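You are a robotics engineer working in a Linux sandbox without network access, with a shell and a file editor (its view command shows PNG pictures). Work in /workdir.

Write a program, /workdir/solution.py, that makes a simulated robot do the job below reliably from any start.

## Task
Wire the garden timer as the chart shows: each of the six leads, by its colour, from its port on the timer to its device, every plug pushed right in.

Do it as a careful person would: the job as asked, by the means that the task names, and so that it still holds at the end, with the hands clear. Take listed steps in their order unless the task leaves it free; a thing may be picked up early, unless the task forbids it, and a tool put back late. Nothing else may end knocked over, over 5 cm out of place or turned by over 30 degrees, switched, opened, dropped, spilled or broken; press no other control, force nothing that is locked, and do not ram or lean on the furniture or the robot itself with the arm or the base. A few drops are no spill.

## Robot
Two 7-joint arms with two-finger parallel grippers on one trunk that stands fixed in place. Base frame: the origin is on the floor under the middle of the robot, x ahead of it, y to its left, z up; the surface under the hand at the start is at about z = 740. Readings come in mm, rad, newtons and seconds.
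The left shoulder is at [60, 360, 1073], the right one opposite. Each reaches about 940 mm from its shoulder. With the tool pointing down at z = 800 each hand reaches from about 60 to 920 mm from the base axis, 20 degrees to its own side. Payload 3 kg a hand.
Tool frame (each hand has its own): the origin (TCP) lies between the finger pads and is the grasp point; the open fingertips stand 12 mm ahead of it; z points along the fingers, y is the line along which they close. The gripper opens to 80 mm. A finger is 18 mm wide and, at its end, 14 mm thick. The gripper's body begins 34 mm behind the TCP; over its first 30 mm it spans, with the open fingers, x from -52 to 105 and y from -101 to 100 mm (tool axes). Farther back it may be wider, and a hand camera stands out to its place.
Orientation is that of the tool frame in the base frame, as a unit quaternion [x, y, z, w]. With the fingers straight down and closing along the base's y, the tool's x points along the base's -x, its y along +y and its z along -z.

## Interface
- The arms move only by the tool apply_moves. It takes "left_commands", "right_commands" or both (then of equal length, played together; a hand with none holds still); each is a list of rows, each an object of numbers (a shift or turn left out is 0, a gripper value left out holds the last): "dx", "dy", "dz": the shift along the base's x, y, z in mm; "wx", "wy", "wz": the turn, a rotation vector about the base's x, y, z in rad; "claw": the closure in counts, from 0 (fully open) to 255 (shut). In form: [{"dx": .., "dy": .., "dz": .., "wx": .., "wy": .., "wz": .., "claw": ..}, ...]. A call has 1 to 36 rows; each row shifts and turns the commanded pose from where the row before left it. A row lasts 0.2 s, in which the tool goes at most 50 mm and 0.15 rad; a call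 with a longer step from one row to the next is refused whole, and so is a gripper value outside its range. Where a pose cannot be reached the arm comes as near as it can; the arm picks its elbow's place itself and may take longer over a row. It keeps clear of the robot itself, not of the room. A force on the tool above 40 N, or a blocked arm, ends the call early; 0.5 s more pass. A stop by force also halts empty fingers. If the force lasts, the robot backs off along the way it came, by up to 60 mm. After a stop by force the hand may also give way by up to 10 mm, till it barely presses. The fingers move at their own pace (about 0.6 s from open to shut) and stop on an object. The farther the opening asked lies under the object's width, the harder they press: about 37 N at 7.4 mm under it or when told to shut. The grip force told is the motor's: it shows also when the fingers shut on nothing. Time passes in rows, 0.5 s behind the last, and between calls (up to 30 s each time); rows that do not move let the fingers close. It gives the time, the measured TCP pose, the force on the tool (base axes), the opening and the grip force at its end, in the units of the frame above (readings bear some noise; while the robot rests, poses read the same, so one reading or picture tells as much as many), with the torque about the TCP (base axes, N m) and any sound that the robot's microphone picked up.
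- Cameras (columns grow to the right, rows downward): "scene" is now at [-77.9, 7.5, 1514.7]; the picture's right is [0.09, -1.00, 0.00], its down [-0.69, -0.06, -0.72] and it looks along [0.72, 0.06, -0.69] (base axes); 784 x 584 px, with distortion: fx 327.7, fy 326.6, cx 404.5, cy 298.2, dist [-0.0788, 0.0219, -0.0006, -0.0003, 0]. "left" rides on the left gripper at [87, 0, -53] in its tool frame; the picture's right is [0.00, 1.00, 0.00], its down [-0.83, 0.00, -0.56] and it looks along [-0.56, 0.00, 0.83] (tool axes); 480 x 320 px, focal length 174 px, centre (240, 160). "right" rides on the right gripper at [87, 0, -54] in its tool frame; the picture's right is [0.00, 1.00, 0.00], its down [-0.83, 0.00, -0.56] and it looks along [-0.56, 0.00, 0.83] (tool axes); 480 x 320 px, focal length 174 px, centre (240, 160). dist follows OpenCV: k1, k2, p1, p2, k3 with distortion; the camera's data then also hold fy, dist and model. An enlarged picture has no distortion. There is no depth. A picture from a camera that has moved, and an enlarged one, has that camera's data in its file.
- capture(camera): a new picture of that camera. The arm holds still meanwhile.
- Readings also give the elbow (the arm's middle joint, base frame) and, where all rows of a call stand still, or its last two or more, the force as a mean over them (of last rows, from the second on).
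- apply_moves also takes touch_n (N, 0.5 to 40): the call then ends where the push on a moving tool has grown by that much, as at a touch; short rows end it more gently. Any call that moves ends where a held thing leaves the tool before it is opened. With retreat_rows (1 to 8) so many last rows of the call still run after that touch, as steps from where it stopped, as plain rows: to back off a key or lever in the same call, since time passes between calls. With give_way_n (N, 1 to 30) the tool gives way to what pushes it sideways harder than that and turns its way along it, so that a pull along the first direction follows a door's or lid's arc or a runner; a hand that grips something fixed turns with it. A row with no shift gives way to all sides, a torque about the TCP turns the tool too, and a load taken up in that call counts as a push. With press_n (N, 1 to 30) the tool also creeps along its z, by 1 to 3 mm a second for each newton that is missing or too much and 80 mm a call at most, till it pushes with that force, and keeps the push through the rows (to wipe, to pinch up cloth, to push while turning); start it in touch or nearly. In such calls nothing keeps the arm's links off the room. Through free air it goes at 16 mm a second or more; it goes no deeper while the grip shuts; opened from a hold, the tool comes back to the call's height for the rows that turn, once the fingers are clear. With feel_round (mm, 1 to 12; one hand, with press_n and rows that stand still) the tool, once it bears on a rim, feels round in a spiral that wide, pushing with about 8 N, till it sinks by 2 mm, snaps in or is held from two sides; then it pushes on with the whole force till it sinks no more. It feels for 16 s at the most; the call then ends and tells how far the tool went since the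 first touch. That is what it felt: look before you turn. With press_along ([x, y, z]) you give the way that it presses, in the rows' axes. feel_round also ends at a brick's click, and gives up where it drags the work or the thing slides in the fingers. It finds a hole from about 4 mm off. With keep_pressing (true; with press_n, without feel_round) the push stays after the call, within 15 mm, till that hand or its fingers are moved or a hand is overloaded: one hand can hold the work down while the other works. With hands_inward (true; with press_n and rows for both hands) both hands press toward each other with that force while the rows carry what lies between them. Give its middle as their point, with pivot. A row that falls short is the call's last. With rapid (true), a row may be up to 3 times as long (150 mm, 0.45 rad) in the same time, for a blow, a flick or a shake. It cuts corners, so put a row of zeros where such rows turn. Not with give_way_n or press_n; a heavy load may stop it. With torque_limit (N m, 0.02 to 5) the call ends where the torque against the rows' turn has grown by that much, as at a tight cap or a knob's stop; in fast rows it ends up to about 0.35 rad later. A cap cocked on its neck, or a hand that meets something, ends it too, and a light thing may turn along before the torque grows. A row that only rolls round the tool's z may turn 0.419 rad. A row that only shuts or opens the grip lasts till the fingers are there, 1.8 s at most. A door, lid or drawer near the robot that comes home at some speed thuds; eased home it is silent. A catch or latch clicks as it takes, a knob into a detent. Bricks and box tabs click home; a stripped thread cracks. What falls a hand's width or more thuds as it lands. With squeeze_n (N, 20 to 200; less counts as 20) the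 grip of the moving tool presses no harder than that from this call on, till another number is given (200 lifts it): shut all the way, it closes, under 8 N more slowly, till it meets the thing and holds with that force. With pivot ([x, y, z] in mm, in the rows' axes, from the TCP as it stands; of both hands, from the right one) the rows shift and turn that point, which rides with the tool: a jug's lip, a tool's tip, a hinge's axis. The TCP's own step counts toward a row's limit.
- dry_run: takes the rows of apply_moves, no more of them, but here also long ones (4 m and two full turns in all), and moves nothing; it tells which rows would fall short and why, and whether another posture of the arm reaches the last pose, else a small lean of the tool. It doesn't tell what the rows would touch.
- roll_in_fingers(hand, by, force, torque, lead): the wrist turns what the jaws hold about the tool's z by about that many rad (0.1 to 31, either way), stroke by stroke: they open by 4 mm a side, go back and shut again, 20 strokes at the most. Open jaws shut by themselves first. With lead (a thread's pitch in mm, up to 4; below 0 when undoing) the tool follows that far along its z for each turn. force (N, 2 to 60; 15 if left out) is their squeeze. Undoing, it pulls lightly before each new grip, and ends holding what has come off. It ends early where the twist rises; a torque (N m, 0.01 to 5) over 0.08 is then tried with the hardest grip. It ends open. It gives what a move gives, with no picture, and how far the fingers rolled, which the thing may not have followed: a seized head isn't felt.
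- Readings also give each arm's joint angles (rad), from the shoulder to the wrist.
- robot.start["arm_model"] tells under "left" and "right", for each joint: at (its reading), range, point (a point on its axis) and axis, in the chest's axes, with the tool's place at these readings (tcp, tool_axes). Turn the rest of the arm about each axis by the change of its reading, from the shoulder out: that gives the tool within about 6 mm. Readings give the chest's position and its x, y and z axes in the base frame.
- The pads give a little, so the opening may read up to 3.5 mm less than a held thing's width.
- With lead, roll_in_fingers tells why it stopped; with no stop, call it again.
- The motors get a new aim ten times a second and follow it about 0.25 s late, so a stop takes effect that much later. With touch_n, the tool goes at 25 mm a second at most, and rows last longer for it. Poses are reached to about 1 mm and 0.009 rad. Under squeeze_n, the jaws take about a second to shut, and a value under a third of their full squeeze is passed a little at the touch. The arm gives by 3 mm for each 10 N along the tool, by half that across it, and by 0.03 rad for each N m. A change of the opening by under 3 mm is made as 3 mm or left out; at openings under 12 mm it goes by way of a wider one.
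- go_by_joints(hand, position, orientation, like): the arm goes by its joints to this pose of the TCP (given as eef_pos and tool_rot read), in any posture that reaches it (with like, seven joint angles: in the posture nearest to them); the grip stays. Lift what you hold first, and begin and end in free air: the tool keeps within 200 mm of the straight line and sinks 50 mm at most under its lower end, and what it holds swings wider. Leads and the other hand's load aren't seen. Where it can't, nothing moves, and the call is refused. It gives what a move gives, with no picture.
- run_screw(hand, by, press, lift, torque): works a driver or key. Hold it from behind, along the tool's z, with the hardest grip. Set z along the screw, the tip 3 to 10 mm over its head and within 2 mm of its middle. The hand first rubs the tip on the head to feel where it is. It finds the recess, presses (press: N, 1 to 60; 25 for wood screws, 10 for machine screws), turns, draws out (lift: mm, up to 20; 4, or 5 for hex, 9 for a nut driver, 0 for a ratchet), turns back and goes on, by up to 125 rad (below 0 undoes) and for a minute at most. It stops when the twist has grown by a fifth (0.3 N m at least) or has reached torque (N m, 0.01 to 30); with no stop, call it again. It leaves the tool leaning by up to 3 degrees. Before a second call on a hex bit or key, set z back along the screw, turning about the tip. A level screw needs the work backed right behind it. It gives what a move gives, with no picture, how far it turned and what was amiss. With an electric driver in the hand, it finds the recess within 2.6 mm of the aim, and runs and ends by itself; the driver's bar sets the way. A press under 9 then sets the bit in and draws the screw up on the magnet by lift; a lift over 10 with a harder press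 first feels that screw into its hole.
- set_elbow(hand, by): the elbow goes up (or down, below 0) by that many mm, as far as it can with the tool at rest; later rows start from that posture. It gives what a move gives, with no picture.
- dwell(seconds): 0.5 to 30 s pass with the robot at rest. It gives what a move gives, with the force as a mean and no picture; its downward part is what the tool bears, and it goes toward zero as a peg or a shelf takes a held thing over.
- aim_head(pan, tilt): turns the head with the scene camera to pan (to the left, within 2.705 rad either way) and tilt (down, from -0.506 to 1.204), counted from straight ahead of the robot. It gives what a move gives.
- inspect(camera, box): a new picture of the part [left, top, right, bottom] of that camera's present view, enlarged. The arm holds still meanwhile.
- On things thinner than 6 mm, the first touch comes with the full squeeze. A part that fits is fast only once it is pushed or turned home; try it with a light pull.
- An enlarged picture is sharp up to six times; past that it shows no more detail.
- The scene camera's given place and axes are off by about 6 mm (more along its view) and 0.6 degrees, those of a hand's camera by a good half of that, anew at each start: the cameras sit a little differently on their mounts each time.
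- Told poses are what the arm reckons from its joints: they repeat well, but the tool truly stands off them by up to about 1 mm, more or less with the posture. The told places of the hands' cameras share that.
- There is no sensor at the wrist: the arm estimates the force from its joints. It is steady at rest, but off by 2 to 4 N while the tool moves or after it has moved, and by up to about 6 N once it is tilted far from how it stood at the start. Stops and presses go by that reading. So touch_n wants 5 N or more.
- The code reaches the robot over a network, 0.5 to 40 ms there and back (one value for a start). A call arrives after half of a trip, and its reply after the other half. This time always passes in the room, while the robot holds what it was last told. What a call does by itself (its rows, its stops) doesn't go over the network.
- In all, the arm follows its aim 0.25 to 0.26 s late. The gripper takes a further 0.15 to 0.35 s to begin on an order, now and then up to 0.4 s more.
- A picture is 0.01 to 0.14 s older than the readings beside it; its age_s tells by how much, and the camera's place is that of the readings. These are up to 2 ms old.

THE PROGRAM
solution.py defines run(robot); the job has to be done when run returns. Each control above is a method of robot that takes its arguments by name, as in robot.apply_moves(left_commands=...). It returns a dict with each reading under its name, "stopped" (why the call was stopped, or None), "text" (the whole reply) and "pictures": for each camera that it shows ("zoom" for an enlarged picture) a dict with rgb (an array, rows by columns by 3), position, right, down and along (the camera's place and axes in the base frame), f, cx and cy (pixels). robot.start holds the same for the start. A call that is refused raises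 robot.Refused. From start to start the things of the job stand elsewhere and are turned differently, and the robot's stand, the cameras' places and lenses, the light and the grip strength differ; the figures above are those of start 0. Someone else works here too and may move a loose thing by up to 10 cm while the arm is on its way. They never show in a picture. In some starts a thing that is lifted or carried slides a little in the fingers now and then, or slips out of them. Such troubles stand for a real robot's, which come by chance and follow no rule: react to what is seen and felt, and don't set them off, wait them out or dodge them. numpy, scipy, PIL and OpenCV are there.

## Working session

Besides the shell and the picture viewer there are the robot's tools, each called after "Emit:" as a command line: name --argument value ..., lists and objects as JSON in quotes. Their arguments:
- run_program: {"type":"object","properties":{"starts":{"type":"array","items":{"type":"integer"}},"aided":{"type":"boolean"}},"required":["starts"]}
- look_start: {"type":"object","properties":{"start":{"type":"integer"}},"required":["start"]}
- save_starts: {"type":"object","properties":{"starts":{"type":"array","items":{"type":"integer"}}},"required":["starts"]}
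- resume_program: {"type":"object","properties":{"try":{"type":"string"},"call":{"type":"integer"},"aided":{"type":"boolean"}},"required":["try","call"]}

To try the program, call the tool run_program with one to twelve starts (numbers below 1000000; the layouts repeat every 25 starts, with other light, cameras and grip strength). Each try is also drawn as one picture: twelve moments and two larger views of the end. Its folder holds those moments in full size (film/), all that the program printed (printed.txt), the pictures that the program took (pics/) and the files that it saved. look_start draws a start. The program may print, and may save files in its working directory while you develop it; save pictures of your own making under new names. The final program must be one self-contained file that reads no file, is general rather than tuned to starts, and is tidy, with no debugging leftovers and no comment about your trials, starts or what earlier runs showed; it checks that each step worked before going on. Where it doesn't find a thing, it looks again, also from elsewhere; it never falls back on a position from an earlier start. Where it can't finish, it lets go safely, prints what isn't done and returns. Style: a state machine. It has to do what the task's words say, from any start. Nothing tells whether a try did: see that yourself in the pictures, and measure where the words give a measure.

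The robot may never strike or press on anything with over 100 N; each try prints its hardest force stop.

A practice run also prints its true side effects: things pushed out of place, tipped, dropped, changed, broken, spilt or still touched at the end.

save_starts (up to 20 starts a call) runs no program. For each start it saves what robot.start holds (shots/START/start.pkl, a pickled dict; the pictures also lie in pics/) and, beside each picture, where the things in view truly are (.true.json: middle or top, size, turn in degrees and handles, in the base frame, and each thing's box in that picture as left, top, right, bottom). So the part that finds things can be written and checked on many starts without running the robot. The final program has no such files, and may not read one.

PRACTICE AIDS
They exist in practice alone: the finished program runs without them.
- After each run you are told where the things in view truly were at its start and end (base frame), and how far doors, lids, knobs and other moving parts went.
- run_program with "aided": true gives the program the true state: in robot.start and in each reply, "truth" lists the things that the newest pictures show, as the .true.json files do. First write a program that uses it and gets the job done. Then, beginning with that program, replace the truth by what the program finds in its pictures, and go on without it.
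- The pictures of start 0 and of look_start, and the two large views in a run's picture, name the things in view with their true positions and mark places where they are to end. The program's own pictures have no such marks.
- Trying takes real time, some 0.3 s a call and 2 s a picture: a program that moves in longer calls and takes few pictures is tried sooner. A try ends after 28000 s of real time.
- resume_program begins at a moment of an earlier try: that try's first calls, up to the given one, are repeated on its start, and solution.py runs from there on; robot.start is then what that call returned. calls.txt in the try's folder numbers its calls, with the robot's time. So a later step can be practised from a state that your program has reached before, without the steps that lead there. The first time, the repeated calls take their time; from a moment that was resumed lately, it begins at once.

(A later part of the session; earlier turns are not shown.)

```bash
cd /workdir; cat dev/p2.py
```

```text
# ---------------------------------------------------------------- seeing the leads

Plug = namedtuple('Plug', 'colour centre heading pitch score')
TableTop = namedtuple('TableTop', 'front half_width')
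HUES = {'red': (335, 18), 'yellow': (36, 72), 'green': (85, 175), 'blue': (190, 260)}
UNSEEN, OFF_TABLE = 255, 128


def bit(colour):
    return 1 << COLOURS.index(colour)


GREYS = bit('black') | bit('white')  # these tell only against the table


def finger_solids(gap):
    """The corners of the convex parts of both fingers, in the tool's frame."""
    tip = box_corners((-9, 9), (gap / 2, gap / 2 + 14), (-6, 12))
    arm = np.vstack([box_corners((-9, 9), (gap / 2 + 8, gap / 2 + 14), (-6,)),
                     box_corners((-11, 11), (gap / 2 + 10, gap / 2 + 26), (-22, -36))])
    return [solid * [1, side, 1] for solid in (tip, arm) for side in (1, -1)]


def hand_mask(view, tcp, axes, gap, margin):
    """Where a hand camera's picture shows the hand itself."""
    mask = np.zeros(view.rgb.shape[:2], np.uint8)
    for solid in finger_solids(gap) + [box_corners((-52, 22), (-100, 100), (-34, -50))]:
        outline = cv2.convexHull(np.clip(view.project(tcp + solid @ axes.T), -4000, 4000).astype(np.int32))
        cv2.fillConvexPoly(mask, outline, 1)
    return cv2.dilate(mask, disc(max(1, int(margin * view.f / view.depth(tcp))))) > 0


def table_points(view):
    """The point of the table's plane behind each pixel."""
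    uv = np.stack(np.meshgrid(*map(np.arange, view.size)), axis=-1)
    rays = (np.dstack([(uv - view.centre) / view.f, np.ones(uv.shape[:2])]) @ view.axes.T).astype(np.float32)
    return view.position + rays * (view.position[2] / np.maximum(-rays[..., 2:], 0.02))


def without_thin_things(light, usable, radius):
    """A dark and a light estimate of a grey picture without the things that are narrower than a disc."""
    def closed(image):
        return cv2.erode(np.where(usable, cv2.dilate(np.where(usable, image, -9), disc(radius)), 9), disc(radius))

    return closed(-closed(-light)), -closed(-closed(light))


def ground_colour(rgb, on_table, scale):
    """The bare table's colour at each pixel, with the shadows on it; scale is in pixels for a millimetre."""
    size = rgb.shape[1::-1]
    small_size = (size[0] // 4, size[1] // 4)
    small = cv2.resize(rgb, small_size, interpolation=cv2.INTER_AREA)
    usable = cv2.resize(on_table.astype(np.float32), small_size, interpolation=cv2.INTER_AREA) > 0.99
    overall = np.median(small[usable] if usable.sum() > 50 else small.reshape(-1, 3), axis=0)
    ground = np.broadcast_to(overall, small.shape)
    for width, band in ((2.5, 0.35), (1.4, 0.22), (1.0, 0.16), (1.0, 0.13)):
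        ratio = np.log(small / ground)
        weight = (usable & (np.abs(ratio.mean(axis=2)) < band) & (np.ptp(ratio, axis=2) < 0.16)).astype(np.float32)
        spread = min(width * 11 * scale / 4, 25)
        total = cv2.GaussianBlur(small * weight[..., None], (0, 0), spread) + 0.01 * ground
        ground = total / (cv2.GaussianBlur(weight, (0, 0), spread)[..., None] + 0.01)
    light = np.log(small.max(axis=2) / ground.max(axis=2)).astype(np.float32)
    darkest, lightest = without_thin_things(light, usable & (np.ptp(ratio, axis=2) < 0.5), round(13 * scale / 4))
    ground = ground * np.exp(np.clip(np.clip(0, darkest, lightest), -2, 1) * usable)[..., None]
    return cv2.resize(ground.astype(np.float32), size, interpolation=cv2.INTER_LINEAR)


class Sight:
    """A view sorted pixel by pixel: a bit for each lead's colour, and one where the table isn't behind."""

    def __init__(self, view, top, hand=None):
        self.view = view
        self.hand = np.zeros(view.rgb.shape[:2], bool) if hand is None else hand_mask(view, *hand, margin=1.2)
        points = table_points(view)
        x, y = points[..., 0], points[..., 1]
        on_table = (x > top.front + 2) & ((x < -13) | (np.abs(y) > 400) & (x < 40)) & (np.abs(y) < top.half_width - 4)
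        on_table &= ~self.hand
        middle = points[tuple(view.size[::-1] // 2)]
        self.scale = view.f / min(np.linalg.norm(middle - view.position), 2.5 * view.position[2])
        rgb = cv2.GaussianBlur(view.rgb.astype(np.float32), (0, 0), 0.7) + 4
        self.ratio = rgb / ground_colour(rgb, on_table, self.scale)
        hue, saturation, value = cv2.split(cv2.cvtColor(self.ratio, cv2.COLOR_RGB2HSV))
        self.light = self.ratio.mean(axis=2)
        vivid = (saturation > 0.36) & (value > 0.5)
        self.masks = {colour: vivid & ((hue - low) % 360 < (high - low) % 360) for colour, (low, high) in HUES.items()}
        self.masks['white'] = (saturation < 0.2) & (self.light > 1.2)
        self.masks['black'] = (saturation < 0.36) & (value < 0.57)
        bits = sum(mask.astype(np.uint8) * np.uint8(bit(colour)) for colour, mask in self.masks.items())
        wide = widened(bits, max(1, round(0.6 * self.scale))) | widened(bits & np.uint8(GREYS), round(1 + 0.8 * self.scale))
        both = np.array([bits, wide], np.uint8)
        both = np.where(on_table, both, both & ~np.uint8(GREYS) | np.uint8(OFF_TABLE))
        self.exact, self.bits = np.where(self.hand, np.uint8(UNSEEN), both)
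        self.soft = {}

    def likeness(self, colour):
        if colour not in self.soft:
            mask = self.masks[colour].astype(np.float32)
            if colour in ('black', 'white'):
                mask[self.hand] = 0.5 if colour == 'black' else mask[self.hand]
            self.soft[colour] = cv2.GaussianBlur(mask, (0, 0), max(0.8, 0.45 * self.scale))
        return self.soft[colour]


def widened(bits, radius):
    return sum(cv2.dilate(bits & np.uint8(bit(colour)), disc(radius)) for colour in COLOURS)


def bulky(layer):
    """Where a layer of the map is as wide as a plug."""
    return cv2.morphologyEx(np.minimum(layer, 1), cv2.MORPH_OPEN, disc(5))


def plug_outline():
    """Points on a plug's outline: along the axis, across it, toward the eye; and the way out at each."""
    points = []
    for side in (1, -1):
        points += [(along, side * RADIUS, 0, 0, side, 0) for along in np.linspace(-14.5, 14, 8)]
        points += [(along, side * width, 0, 0, side, 0) for along, width in ((-20, 3.6), (-23, 3.3), (-25.5, 3.05))]
        points += [(along, side * 2.0, 0, 0, side, 0) for along in (-30, -34)]
        for end, angles in ((1, (8, 22, 36, 50, 64)), (-1, (48, 58, 68))):
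            for across, up in zip(np.sin(np.radians(angles)), np.cos(np.radians(angles))):
                points.append((end * HALF_BODY, side * RADIUS * across, RADIUS * up, end, side * across * 0.5, up * 0.5))
    return np.array(points)


OUTLINE = plug_outline()
REAR_OUTLINE = OUTLINE[(OUTLINE[:, 0] < -9) & (OUTLINE[:, 0] > -31)]


def outline_scores(sights, colour, poses, band, outline=OUTLINE):
    """How well plugs at these poses (x, y, z, heading, pitch) fill the colour's outline in the sights."""
    centre, axis = poses[:, None, :3], direction(poses[:, 3], poses[:, 4]).T[:, None]
    scores, weights = np.zeros(len(poses)), np.zeros(len(poses))
    for sight in sights:
        eye = sight.view.position - centre
        ahead = (eye * axis).sum(axis=2, keepdims=True)
        toward = eye - ahead * axis
        toward = toward / np.linalg.norm(toward, axis=2, keepdims=True)
        across = np.cross(axis, toward)
        bulge = toward * np.sign(outline[:, 3:4]) * np.sign(outline[:, :1] - ahead)
        rim = centre + outline[:, :1] * axis + outline[:, 1:2] * across + outline[:, 2:3] * bulge
        out = outline[:, 3:4] * axis + outline[:, 4:5] * across + outline[:, 5:] * bulge
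        inner, shown = sight.view.sample(rim - min(band, 2.0) * out, sight.likeness(colour))
        outer, also = sight.view.sample(rim + band * out, sight.likeness(colour))
        seen = shown & also
        scores += ((inner - outer) * seen).sum(axis=1)
        weights += np.maximum(seen.sum(axis=1), 0.8 * len(outline) * (seen[:1].mean() > 0.3))
    return scores / np.maximum(weights, 1)


def fit_plug(sights, guess, spread, bands=(2.5, 1.2)):
    """The plug near the guess; spread is the doubt along, across, up, in heading and in pitch."""
    axes = Frame(yaw=guess.heading).axes
    first = np.array([*guess.centre, guess.heading, guess.pitch])
    spread, rng = np.array(spread, float), np.random.default_rng(0)

    def poses(steps):
        shifts = steps * spread
        return first + np.column_stack([shifts[:, :3] @ axes.T, shifts[:, 3:]])

    mean, cloud = np.zeros(5), np.eye(5)
    for band in bands:
        for _ in range(5):
            steps = mean + np.vstack([np.zeros(5), rng.normal(size=(300, 5)) @ np.linalg.cholesky(cloud).T])
            merit = outline_scores(sights, guess.colour, poses(steps), band) - 0.012 * (steps ** 2).sum(axis=1)
            best = steps[np.argsort(-merit)[:24]]
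            cloud = (best - mean).T @ (best - mean) / len(best) + 1e-4 * np.eye(5)
            mean = best.mean(axis=0)
    found = poses(mean[None])
    score = outline_scores(sights, guess.colour, found, 2.0)[0]
    return Plug(guess.colour, np.maximum(found[0, :3], (-np.inf, -np.inf, RADIUS)), wrap(found[0, 3]), found[0, 4], score)


def seen_in_socket(sights, colour, y):
    """How clearly the sights show a plug of this colour in the socket at y, and how far it stands out."""
    outs = np.arange(-5.0, 11.1, 0.25)
    poses = np.array([[-HALF_BODY - out, y + side, SOCKET_Z, 0, 0] for out in outs for side in (-1, -0.5, 0, 0.5, 1)])
    scores = outline_scores(sights, colour, poses, 1.5, REAR_OUTLINE).reshape(len(outs), -1).max(axis=1)
    return scores.max(), np.average(outs, weights=np.maximum(scores - scores.max() + 0.08, 0))


class TableMap:
    """What lies before the board, level by level: the cells that the cameras agree to see in a lead's colour."""
    LEVELS = np.array([2.0, 6.0, 10.0, 14.0, 18.0, 23.0, 28.0, 33.0, 38.0, 43.0, 48.0, 53.0])

    def __init__(self, sights, low, high):
        self.sights, self.low = sights, np.array(low, float)
        self.shape = tuple(np.round(np.subtract(high, low)).astype(int))
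        eyes = {}
        for sight in sights:
            first = next(other for other in sights if np.linalg.norm(other.view.position - sight.view.position) < 5)
            eyes.setdefault(first, []).append(sight)
        self.pictures = [np.bitwise_and.reduce([self.slice(sight.view, sight.exact, 4.0) for sight in eye])
                         for eye in eyes.values()]
        self.layers, self.solid = np.zeros((2, len(self.LEVELS), *self.shape), np.uint8)
        self.grid = self.low + np.moveaxis(np.indices(self.shape), 0, -1)
        board = fixed_height(self.grid, ())
        for index, level in enumerate(self.LEVELS):
            slices = np.array([np.bitwise_and.reduce([self.slice(sight.view, sight.bits, level) for sight in eye])
                               for eye in eyes.values()])
            self.layers[index] = self.solid[index] = self.agreed(slices, level) * (board < level)
            if index >= 2:
                lying = np.array([self.lying_behind(eye[0].view.position, level) for eye in eyes.values()])
                self.solid[index] &= np.bitwise_or.reduce(np.where(slices == UNSEEN, 0, slices) & ~lying)
        shaded = cv2.dilate(np.bitwise_or.reduce(self.solid[:3]) & ~np.uint8(bit('black')), disc(4)) > 0
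        self.solid[:2, shaded] &= ~np.uint8(bit('black'))
        self.solid[2] |= self.solid[1] * bulky(self.solid[1])

    @staticmethod
    def agreed(slices, level):
        """A cell has a colour if two eyes see that there and none sees past the cell."""
        layer = np.zeros(slices.shape[1:], np.uint8)
        for colour in COLOURS:
            blind = (slices & OFF_TABLE > 0) if bit(colour) & GREYS else (slices == UNSEEN)
            seen = (slices & bit(colour) > 0) & ~blind
            needed = np.clip((~blind).sum(axis=0), 1 if level < 8 else 2, 2)
            covered = blind | (slices & ~np.uint8(OFF_TABLE) > 0)
            layer[(seen.sum(axis=0) >= needed) & covered.all(axis=0)] |= bit(colour)
        return layer

    def lying_behind(self, eye, level):
        """The leads on the table that an eye sees through each cell of a level: they explain its colour there."""
        behind = np.zeros(self.shape, np.uint8)
        for low, layer in zip(self.LEVELS, (*self.layers[:2], self.layers[2] * bulky(self.layers[2]))[:2 + (level > 10)]):
            stretch = (eye[2] - low) / (eye[2] - level)
            warp = np.column_stack([stretch * np.eye(2), ((eye[:2] - self.low) * (1 - stretch))[::-1]])
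            behind |= cv2.warpAffine(layer, warp, self.shape[::-1], flags=cv2.INTER_NEAREST | cv2.WARP_INVERSE_MAP)
        return widened(behind, 2)

    def slice(self, view, bits, level):
        lens = np.array([[view.f, 0, view.centre[0]], [0, view.f, view.centre[1]], [0, 0, 1]])
        onto = np.column_stack([[0, 1, 0], [1, 0, 0], np.append(self.low, level) - view.position])
        return cv2.warpPerspective(bits, lens @ view.axes.T @ onto, self.shape[::-1],
                                   flags=cv2.INTER_NEAREST | cv2.WARP_INVERSE_MAP, borderValue=UNSEEN)

    def at(self, image, points, outside=0):
        cells = np.round(points[..., :2] - self.low).astype(int)
        inside = np.all((cells >= 0) & (cells < self.shape), axis=-1)
        cells = np.clip(cells, 0, np.array(self.shape) - 1)
        return np.where(inside, image[..., cells[..., 0], cells[..., 1]], outside)

    def confirm_with(self, other):
        """Drops what a map from other eyes doesn't show nearby: shadows and false depths."""
        seen = other.at(other.solid, self.grid, UNSEEN)
        for index, layer in enumerate(self.solid):
            layer &= widened(np.bitwise_or.reduce(seen[max(0, index - 2):index + 3]), 6)

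    def cells(self, colour):
        return np.any(self.solid & bit(colour), axis=0)

    def lying_on(self, colour):
        """The leads that lie across this one: they cut its picture into pieces."""
        around = cv2.dilate(self.cells(colour).astype(np.uint8), disc(4)) > 0
        votes = Counter()
        for bits in self.pictures:
            own = cv2.morphologyEx(np.uint8(around & (bits & bit(colour) > 0)), cv2.MORPH_OPEN, np.ones((2, 2)))
            _, pieces, stats, _ = cv2.connectedComponentsWithStats(own)
            pieces = np.where(stats[pieces, cv2.CC_STAT_AREA] > 40, pieces, 0).astype(np.uint16)
            first, last = cv2.erode(pieces - 1, disc(7)) + 1, cv2.dilate(pieces, disc(7))
            count, gaps = cv2.connectedComponents(np.uint8(first != last))
            across = set()
            for gap in range(1, count):
                filling = bits[(gaps == gap) & (pieces == 0) & (bits != UNSEEN)]
                area, other = max((np.count_nonzero(filling & bit(other)), other) for other in COLOURS if other != colour)
                if area > 0.25 * len(filling):
                    across.add(other)
            votes.update(across)
        return votes

    def plugs(self, colour, plugged):
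        """The plugs of one colour that aren't in a socket, the clearest first."""
        seats = [seat(socket) for socket in CHART[colour] if socket in plugged]
        seeds = []
        for level, layer in zip(self.LEVELS[1:9], self.layers[1:9]):
            bulk = cv2.GaussianBlur((layer & bit(colour) > 0).astype(np.float32), (0, 0), 5)
            peaks = (bulk > 0.58) & (bulk == cv2.dilate(bulk, disc(6)))
            seeds += [(bulk[tuple(cell)] - level / 150, np.append(self.low + cell, level)) for cell in np.argwhere(peaks)]
        places = []
        for _, point in sorted(seeds, key=lambda seed: -seed[0]):
            if len(places) < 8 and all(np.linalg.norm(point - place) > 16 for place in places):
                places.append(point)
        found = []
        for plug in sorted((self.plug_near(colour, place) for place in places), key=lambda plug: -plug.score):
            seated = any(np.linalg.norm(plug.centre - place) < 22 for place in seats)
            if plug.score > 0.5 and not seated and not any(overlap(plug, other) for other in found):
                flat = plug._replace(centre=np.append(plug.centre[:2], RADIUS), pitch=0.0)
                found.append(flat if plug.centre[2] < 8.5 else plug)
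        return found[:2 - len(seats)]

    def plug_near(self, colour, point):
        sights = [sight for sight in self.sights if sight.view.sample(point[None, None])[1].all()]
        poses = np.array([[*point + along * direction(heading), heading, 0]
                          for heading in range(0, 360, 10) for along in range(-12, 13, 4)])
        best = poses[outline_scores(sights, colour, poses, 3.0).argmax()]
        return fit_plug(sights, Plug(colour, best[:3], best[3], 0.0, 0.0), (3, 2.5, 2, 7, 3 if point[2] < 12 else 10))

    def trace(self, colour, start, heading):
        """Follows a cable from a point on; gives x, y and heading at every 5 mm of it."""
        own = cv2.GaussianBlur(self.cells(colour).astype(np.float32), (0, 0), 1.5)
        crossed = np.any(self.solid, axis=0) & ~self.cells(colour)
        gain = own + 0.3 * crossed - 0.4
        turns = np.arange(-24.0, 25.0, 6.0)
        paths, merits = np.array([[[*start[:2], heading]]]), np.zeros(1)
        best, best_merit = paths[0], 0.0
        for _ in range(int(CABLE_LENGTH / 5) - 2):
            headings = (paths[:, -1, 2:] + turns).ravel()
            ends = np.repeat(paths[:, -1, :2], len(turns), axis=0) + 5 * direction(headings, 0 * headings).T[:, :2]
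            merits = (merits[:, None] - (turns / 45) ** 2).ravel() + self.at(gain, ends, -0.4)
            order = np.argsort(-merits)
            _, distinct = np.unique(np.round(np.column_stack([ends / 2, headings / 10])[order]), axis=0, return_index=True)
            kept = order[np.sort(distinct)[:80]]
            steps = np.column_stack([ends, headings])[kept]
            paths, merits = np.concatenate([paths[kept // len(turns)], steps[:, None]], axis=1), merits[kept]
            if merits[0] > best_merit:
                best, best_merit = paths[0], merits[0]
            if merits[0] < best_merit - 3:
                break
        return best

    def longest_stretch(self, colour):
        """A piece of a lead that is traced without a plug to begin from."""
        cells = np.argwhere(cv2.erode(self.cells(colour).astype(np.uint8), disc(1)))
        seeds = cells[len(cells) // 6::max(1, len(cells) // 3)] + self.low
        paths = [self.trace(colour, seed, heading) for seed in seeds for heading in range(0, 360, 45)]
        return max(paths, key=len, default=np.zeros((0, 3)))

    def height(self, colour, point):
        """The height of a lead where it passes over a point; None if it doesn't."""
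        weights = (self.at(self.solid, np.append(point[:2], 0) + plane((-1, 0, 1), (-1, 0, 1), 0)) & bit(colour) > 0)
        weights = weights.sum(axis=(1, 2))
        if not weights.any():
            return None
        run = np.convolve(weights, [1, 1, 1], 'same').argmax()
        near = np.abs(np.arange(len(weights)) - run) <= 2
        return np.average(self.LEVELS[near], weights=weights[near])


def overlap(plug, other):
    offset = other.centre - plug.centre
    axis = direction(plug.heading, plug.pitch)
    return np.linalg.norm(offset - np.clip(offset @ axis, -28, 22) * axis) < 9


def first_edge(views, grid):
    """The first row of a grid on the table at which the colour steps all along the row; None if there is none."""
    steps = []
    for view in views:
        rgb, shown = view.sample(grid)
        light = np.log(rgb.astype(np.float32) + 4)
        steps.append(np.where(shown[5:] & shown[:-5], np.abs(light[5:] - light[:-5]).mean(axis=2), 0))
    steps = np.percentile(np.max(steps, axis=0), 25, axis=1)
    if steps.max() < 0.07:
        return None
    first = np.argmax(steps > 0.07)
    return grid[first + steps[first:first + 6].argmax() + 2, 0]


def table_top(views):
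    """Where the table ends before the board, and at the nearer of its sides."""
    front = first_edge(views, plane(np.arange(-150, -350, -1), np.arange(-450, 451, 3), 0))
    if front is None:
        raise Setback("the table's front edge isn't seen")
    xs = np.arange(front[0] + 10, -20, 2)
    ends = [first_edge(views, plane(xs, side * np.arange(520, 760), 0).swapaxes(0, 1)) for side in (1, -1)]
    widths = [abs(end[1]) for end in ends if end is not None]
    if not widths:
        raise Setback("the table's ends aren't seen")
    return TableTop(float(front[0]), float(min(widths)))
```

```bash
cd /workdir; cat dev/p3.py
```

```text
# ---------------------------------------------------------------- planning a grip

# A hold: the plug's middle in the tool's frame, and the tool's tilt and yaw when the plug points level along x.
Hold = namedtuple('Hold', 'offset lean turn')
USUAL_HOLD = Hold(np.array([-3.0, 0.0, 8.0]), 16.0, 0.0)
Grip = namedtuple('Grip', 'cost hand pose opening hold direct bite')
# A spot on a cable: its place and heading, the heading toward the plug, and the length that would hang from there.
Spot = namedtuple('Spot', 'point heading toward length cost')
BLOCKED = 6.0  # a cost from which a grip isn't worth trying
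FIRM_BITE = 1.0  # mm by which the fingertips must pass a plug's axis to push it home
RELAY = 2.5  # the cost of laying a plug down to take it anew


def hand_points():
    """Points on the parts of the hand that can come near the board, in the tool's frame."""
    palm = box_corners((-22, 0, 22), np.linspace(-101, 101, 41), (-34,))
    boxes = [box_corners((-52, -28), (-18, 0, 18), (-46,)), box_corners((93,), (-18, -9, 0, 9, 18), (-48,)),
             box_corners((102,), (-18, 0, 18), (-60,)), box_corners((112,), (-18, 0, 18), (-72,))]
    knuckles = box_corners((-10, 10), (-36, -30, 30, 36), (-18,))
    tips = box_corners((-9, 0, 9), (-23, -16, -9, 9, 16, 23), (12,))
    return np.vstack([palm, *boxes, knuckles]), tips


UPPER_HAND, FINGERTIPS = hand_points()


def axes_of(poses):
    return tool_axes(*poses[:, 3:].T)


def headroom(poses, plugged):
    """How far each pose keeps the hand above the fixed things, and its upper part above the loose plugs."""
    upper, tips = (poses[:, None, :3] + part @ axes_of(poses).transpose(0, 2, 1) for part in (UPPER_HAND, FINGERTIPS))
    above = (upper[..., 2] - np.maximum(fixed_height(upper, plugged), 11)).min(axis=1)
    floor = fixed_height(tips, plugged)
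    return np.minimum(above, np.where(floor > 0, tips[..., 2] - floor, 99).min(axis=1))


def within_reach(rig, hand, poses):
    """The poses with their yaw as the wrist can turn to it, and which of them the arm reaches."""
    along_tool = axes_of(poses)[..., 2]
    arm = poses[:, :3] - 207 * along_tool - rig.shoulder(hand)
    along = (arm * along_tool).sum(axis=1)
    stretch = np.hypot(along, np.sqrt((arm ** 2).sum(axis=1) - along ** 2) - 88)
    easiest = np.degrees(np.arctan2(arm[:, 1], arm[:, 0])) - 45 * SIDE[hand]
    turned = poses.copy()
    turned[:, 3] = easiest + wrap(poses[:, 3] - easiest)
    return turned, (stretch < 700) & (np.abs(turned[:, 3] - easiest) < 146)


def holding(hold, centre, heading=0.0, roll=0.0):
    """The hand's pose that has the held plug level, with its middle at centre."""
    angles = heading + hold.turn, hold.lean, roll
    return pose(centre - tool_axes(*angles) @ hold.offset, *angles)


def hold_of(plug, hand_pose):
    backward = abs(wrap(hand_pose[3] - plug.heading)) > 90
    return Hold((plug.centre - hand_pose[:3]) @ tool_axes(*hand_pose[3:]),
                hand_pose[4] + (plug.pitch if backward else -plug.pitch), 180.0 * backward)


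def at_tail(socket, lean, roll):
    """The hand's pose that has the pads just behind the body of a plug in its socket."""
    return holding(Hold(np.array([0.0, 0.0, 5.0]), lean, 0.0), seat(socket, 4 + HALF_BODY + 10), roll=roll)


def seating_roll(rig, hand, hold, socket, plugged):
    """The least roll with which this hand can push the plug home; None if it can't."""
    if hold.turn:
        return None
    rolls = np.array([0, 5, 9]) * -SIDE[hand]
    poses = np.array([holding(hold, seat(socket), roll=roll) for roll in rolls])
    pushed = poses + [4, 0, 0, 0, 0, 0]
    possible = within_reach(rig, hand, pushed)[1] & (headroom(poses, plugged) > 1.5)
    return rolls[possible][0] if possible.any() else None


def grip_poses(point, heading, pitch, leans, rolls, opening):
    """Poses that have a point between the pads as deep as the table allows, and how far the tips pass it."""
    poses = np.array([pose(point, heading + turn, lean + sign * pitch, roll)
                      for turn, sign in ((0, 1), (180, -1)) for lean in leans for roll in rolls])
    axes = axes_of(poses)
    tips = box_corners((-9, 9), (-opening / 2 - 14, opening / 2 + 14), (12,))
    lowest = -(axes[:, 2] @ tips.T).min(axis=1)
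    depth = np.maximum((lowest - point[2]) / -axes[:, 2, 2], 5.0)
    poses[:, :3] -= depth[:, None] * axes[..., 2]
    return poses, 12 - depth


def clutter(table, colour, point, heading, width):
    """What is in the fingers' way, for each millimetre from 30 behind a point to 30 ahead: beside it and over it."""
    across = np.arange(-26.0, 26.1)
    cells = table.at(table.solid, point + plane(np.arange(-30.0, 30.1), across, 0) @ Frame(yaw=heading).axes.T)
    level = table.LEVELS[:, None, None] - point[2] + width / 2
    middle = np.abs(across) <= width / 2 + 3
    cells = np.where(middle, cells & ~np.uint8(bit(colour)), cells) > 0
    low, high = (cells & (level <= 7)).any(axis=0), (cells & (level > 7)).any(axis=0)
    over = (cells & (level > width)).any(axis=0)
    beside = np.where(high, 0.05, 0.015 * low) * np.interp(np.abs(across), (0, 16, 26), (1, 1, 0.3))
    return beside[:, ~middle].sum(axis=1), over[:, middle].sum(axis=1)


def plug_grips(rig, table, plug, socket, plugged):
    """The ways to take a plug by its body, the best first."""
    beside, over = clutter(table, plug.colour, plug.centre, plug.heading, 2 * RADIUS)
    along = np.arange(-30, 31)
    axis = direction(plug.heading, plug.pitch)
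    grips = []
    for place, (rolls, opening) in itertools.product((-3, -6, -9, 0), (((0,), 20), ((-18, -15, -12, -7, 7, 12, 15, 18), 17))):
        pads = np.abs(along - place) <= 11
        burden = np.where(pads, 0.2, np.where(along > place, 0.04 * (along < 22), 0.015))
        cost = beside[pads].sum() + (over * burden).sum() + 0.12 * abs(place + 3)
        poses, bites = grip_poses(plug.centre + place * axis, plug.heading, plug.pitch, (16, 8, 22, 0), rolls, opening)
        room = headroom(poses, plugged)
        for hand in SIDE:
            turned, reached = within_reach(rig, hand, poses)
            for target, bite, clear in zip(*(values[reached & (room > 1)] for values in (turned, bites, room))):
                hold = hold_of(plug, target)
                direct = bite > FIRM_BITE and seating_roll(rig, hand, hold, socket, plugged) is not None
                effort = np.linalg.norm(rig.shoulder(hand) - plug.centre) / 1000
                effort += 0.07 * abs(target[5]) + 0.02 * abs(hold.lean - 14) + hold.turn / 180 + (0 if direct else RELAY)
                risk = 0.2 * max(0, 4 - clear) + 1.2 * max(0, FIRM_BITE + 0.5 - bite)
                grips.append(Grip(cost + effort + risk, hand, target, opening, hold, direct, bite))
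    return sorted(grips, key=lambda grip: grip.cost)


def cable_grips(rig, table, colour, spots, plugged):
    """The ways to pinch a cable, the best first; their holds count the cable as straight up to the plug."""
    grips = []
    for spot in spots:
        height = table.height(colour, spot.point)
        if height is None:
            continue
        point = np.append(spot.point, max(2.0, height - 2))
        beside, over = clutter(table, colour, point, spot.heading, 4.0)
        cost = spot.cost + beside[19:42].sum() + 0.2 * over[19:42].sum() + point[2] / 20
        poses = grip_poses(point, spot.heading, 0, (0, 8, 16), (0,), 14)[0]
        room = headroom(poses, plugged)
        for hand in SIDE:
            turned, reached = within_reach(rig, hand, poses)
            for target, clear in zip(turned[reached & (room > 2)], room[reached & (room > 2)]):
                offset = (point + spot.length * direction(spot.toward) - target[:3]) @ tool_axes(*target[3:])
                hold = Hold(offset, target[4], wrap(target[3] - spot.toward))
                effort = np.linalg.norm(rig.shoulder(hand) - point) / 1000 + abs(hold.turn) / 360 + 0.04 * hold.lean
                grips.append(Grip(cost + effort + 0.15 * max(0, 6 - clear), hand, target, 14, hold, False, 0.0))
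    return sorted(grips, key=lambda grip: grip.cost)


def bend_spots(path):
    """Spots about the middle of a lead that is traced from one of its plugs; its bend is the best."""
    spots = []
    for index, (x, y, heading) in list(enumerate(path))[20:70]:
        toward, aside = bearing(path[0, :2] - (x, y)), abs(5 * index - CABLE_LENGTH / 2)
        cost = aside / 50 + 1.5 * abs(np.cos(np.radians(heading - toward)))
        spots.append(Spot(np.array([x, y]), heading, toward, CABLE_LENGTH / 2 + aside - TAIL_END, cost))
    return spots


def end_spots(path, from_loose_end):
    """Spots toward the loose end of a lead that is traced from that plug or from the one in its socket."""
    spots = []
    for index, (x, y, heading) in list(enumerate(path))[3:28] if from_loose_end else list(enumerate(path))[16:]:
        length = (5 * index if from_loose_end else CABLE_LENGTH - 5 * index) - TAIL_END
        spots.append(Spot(np.array([x, y]), heading, heading + 180 * from_loose_end, length, max(length, 60) / 50))
    return spots


def clearance(table, bits):
    return cv2.distanceTransform((~np.any(table.solid & np.uint8(bits), axis=0)).astype(np.uint8), cv2.DIST_L2, 3)


def side_spot(rig, top, hand, hold):
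    """The hand's last pose when it lays a whole lead at the table's end, the plugs toward the board; or None."""
    y = np.clip(top.half_width - 95, 420, 505) * SIDE[hand]
    x = top.front - 35 + 0.4 * (np.linalg.norm(hold.offset) + TAIL_END - CABLE_LENGTH / 2)
    poses, reached = within_reach(rig, hand, np.array([pose((x, y, 20), hold.turn, hold.lean)]))
    return poses[0] if reached[0] else None


def free_spot(rig, table, top, colour, hand, hold, socket, plugged, avoid):
    """A pose that lays the held plug on a clear part of the table, in reach of a hand that can seat it."""
    clear, own = clearance(table, ~np.uint8(bit(colour))), clearance(table, bit(colour))
    spots = plane(np.arange(top.front + 35, -55, 8), np.arange(-440, 441, 10), RADIUS).reshape(-1, 3)
    here, length = rig.pose(hand), np.linalg.norm(hold.offset)
    takers = [taker for taker in SIDE if seating_roll(rig, taker, USUAL_HOLD, socket, plugged) is not None]
    anchors = [seat(other) for other in CHART[colour] if other in plugged]
    best, best_cost = None, np.inf
    for heading in range(-90, 91, 15):
        shifts = np.hstack([spots, np.zeros_like(spots)])
        poses, reached = within_reach(rig, hand, holding(hold, np.zeros(3), heading) + shifts)
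        around = spots[:, None] + np.array([[-3, -14, 0], [-3, 14, 0], [14, 0, 0], [-20, 0, 0]]) @ Frame(yaw=heading).axes.T
        cost = 0.35 * np.maximum(0, 24 - table.at(clear, around).min(axis=1))
        cost += 0.1 * np.maximum(0, 20 - table.at(own, around).min(axis=1))
        cost += np.linalg.norm(spots[:, :2] - here[:2], axis=1) / 150 + np.abs(poses[:, 3] - here[3]) / 120
        cost += np.abs(spots[:, 1] - SOCKETS[socket]) / 400 + abs(heading) / 90
        cost += np.maximum(0, top.front + 70 - spots[:, 0] + 30 * np.cos(np.radians(heading))) / 25
        for anchor in anchors:
            cost += np.maximum(0, np.linalg.norm(poses[:, :3] - anchor, axis=1) + length + 90 - CABLE_LENGTH) / 10
        for place in avoid:
            cost += 3 * (np.linalg.norm(spots[:, :2] - place[:2], axis=1) < 35)
        again = holding(USUAL_HOLD, np.zeros(3), heading) + shifts
        margins = [again + [*offset, 0, turn, 0, 0] for *offset, turn in ((20, 20, 15), (20, -20, -15))]
        retaken = np.any([np.all([within_reach(rig, taker, tried)[1] for tried in margins], axis=0)
                          for taker in takers], axis=0)
        order = np.flatnonzero(reached & retaken & (cost < best_cost))
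        order = order[np.argsort(cost[order])][:300]
        if len(order):
            fits = np.min([headroom(tried[order], plugged) for tried in (poses, *margins)], axis=0) > 3
            if fits.any():
                best, best_cost = poses[order[fits][0]], cost[order[fits][0]]
    return best
```

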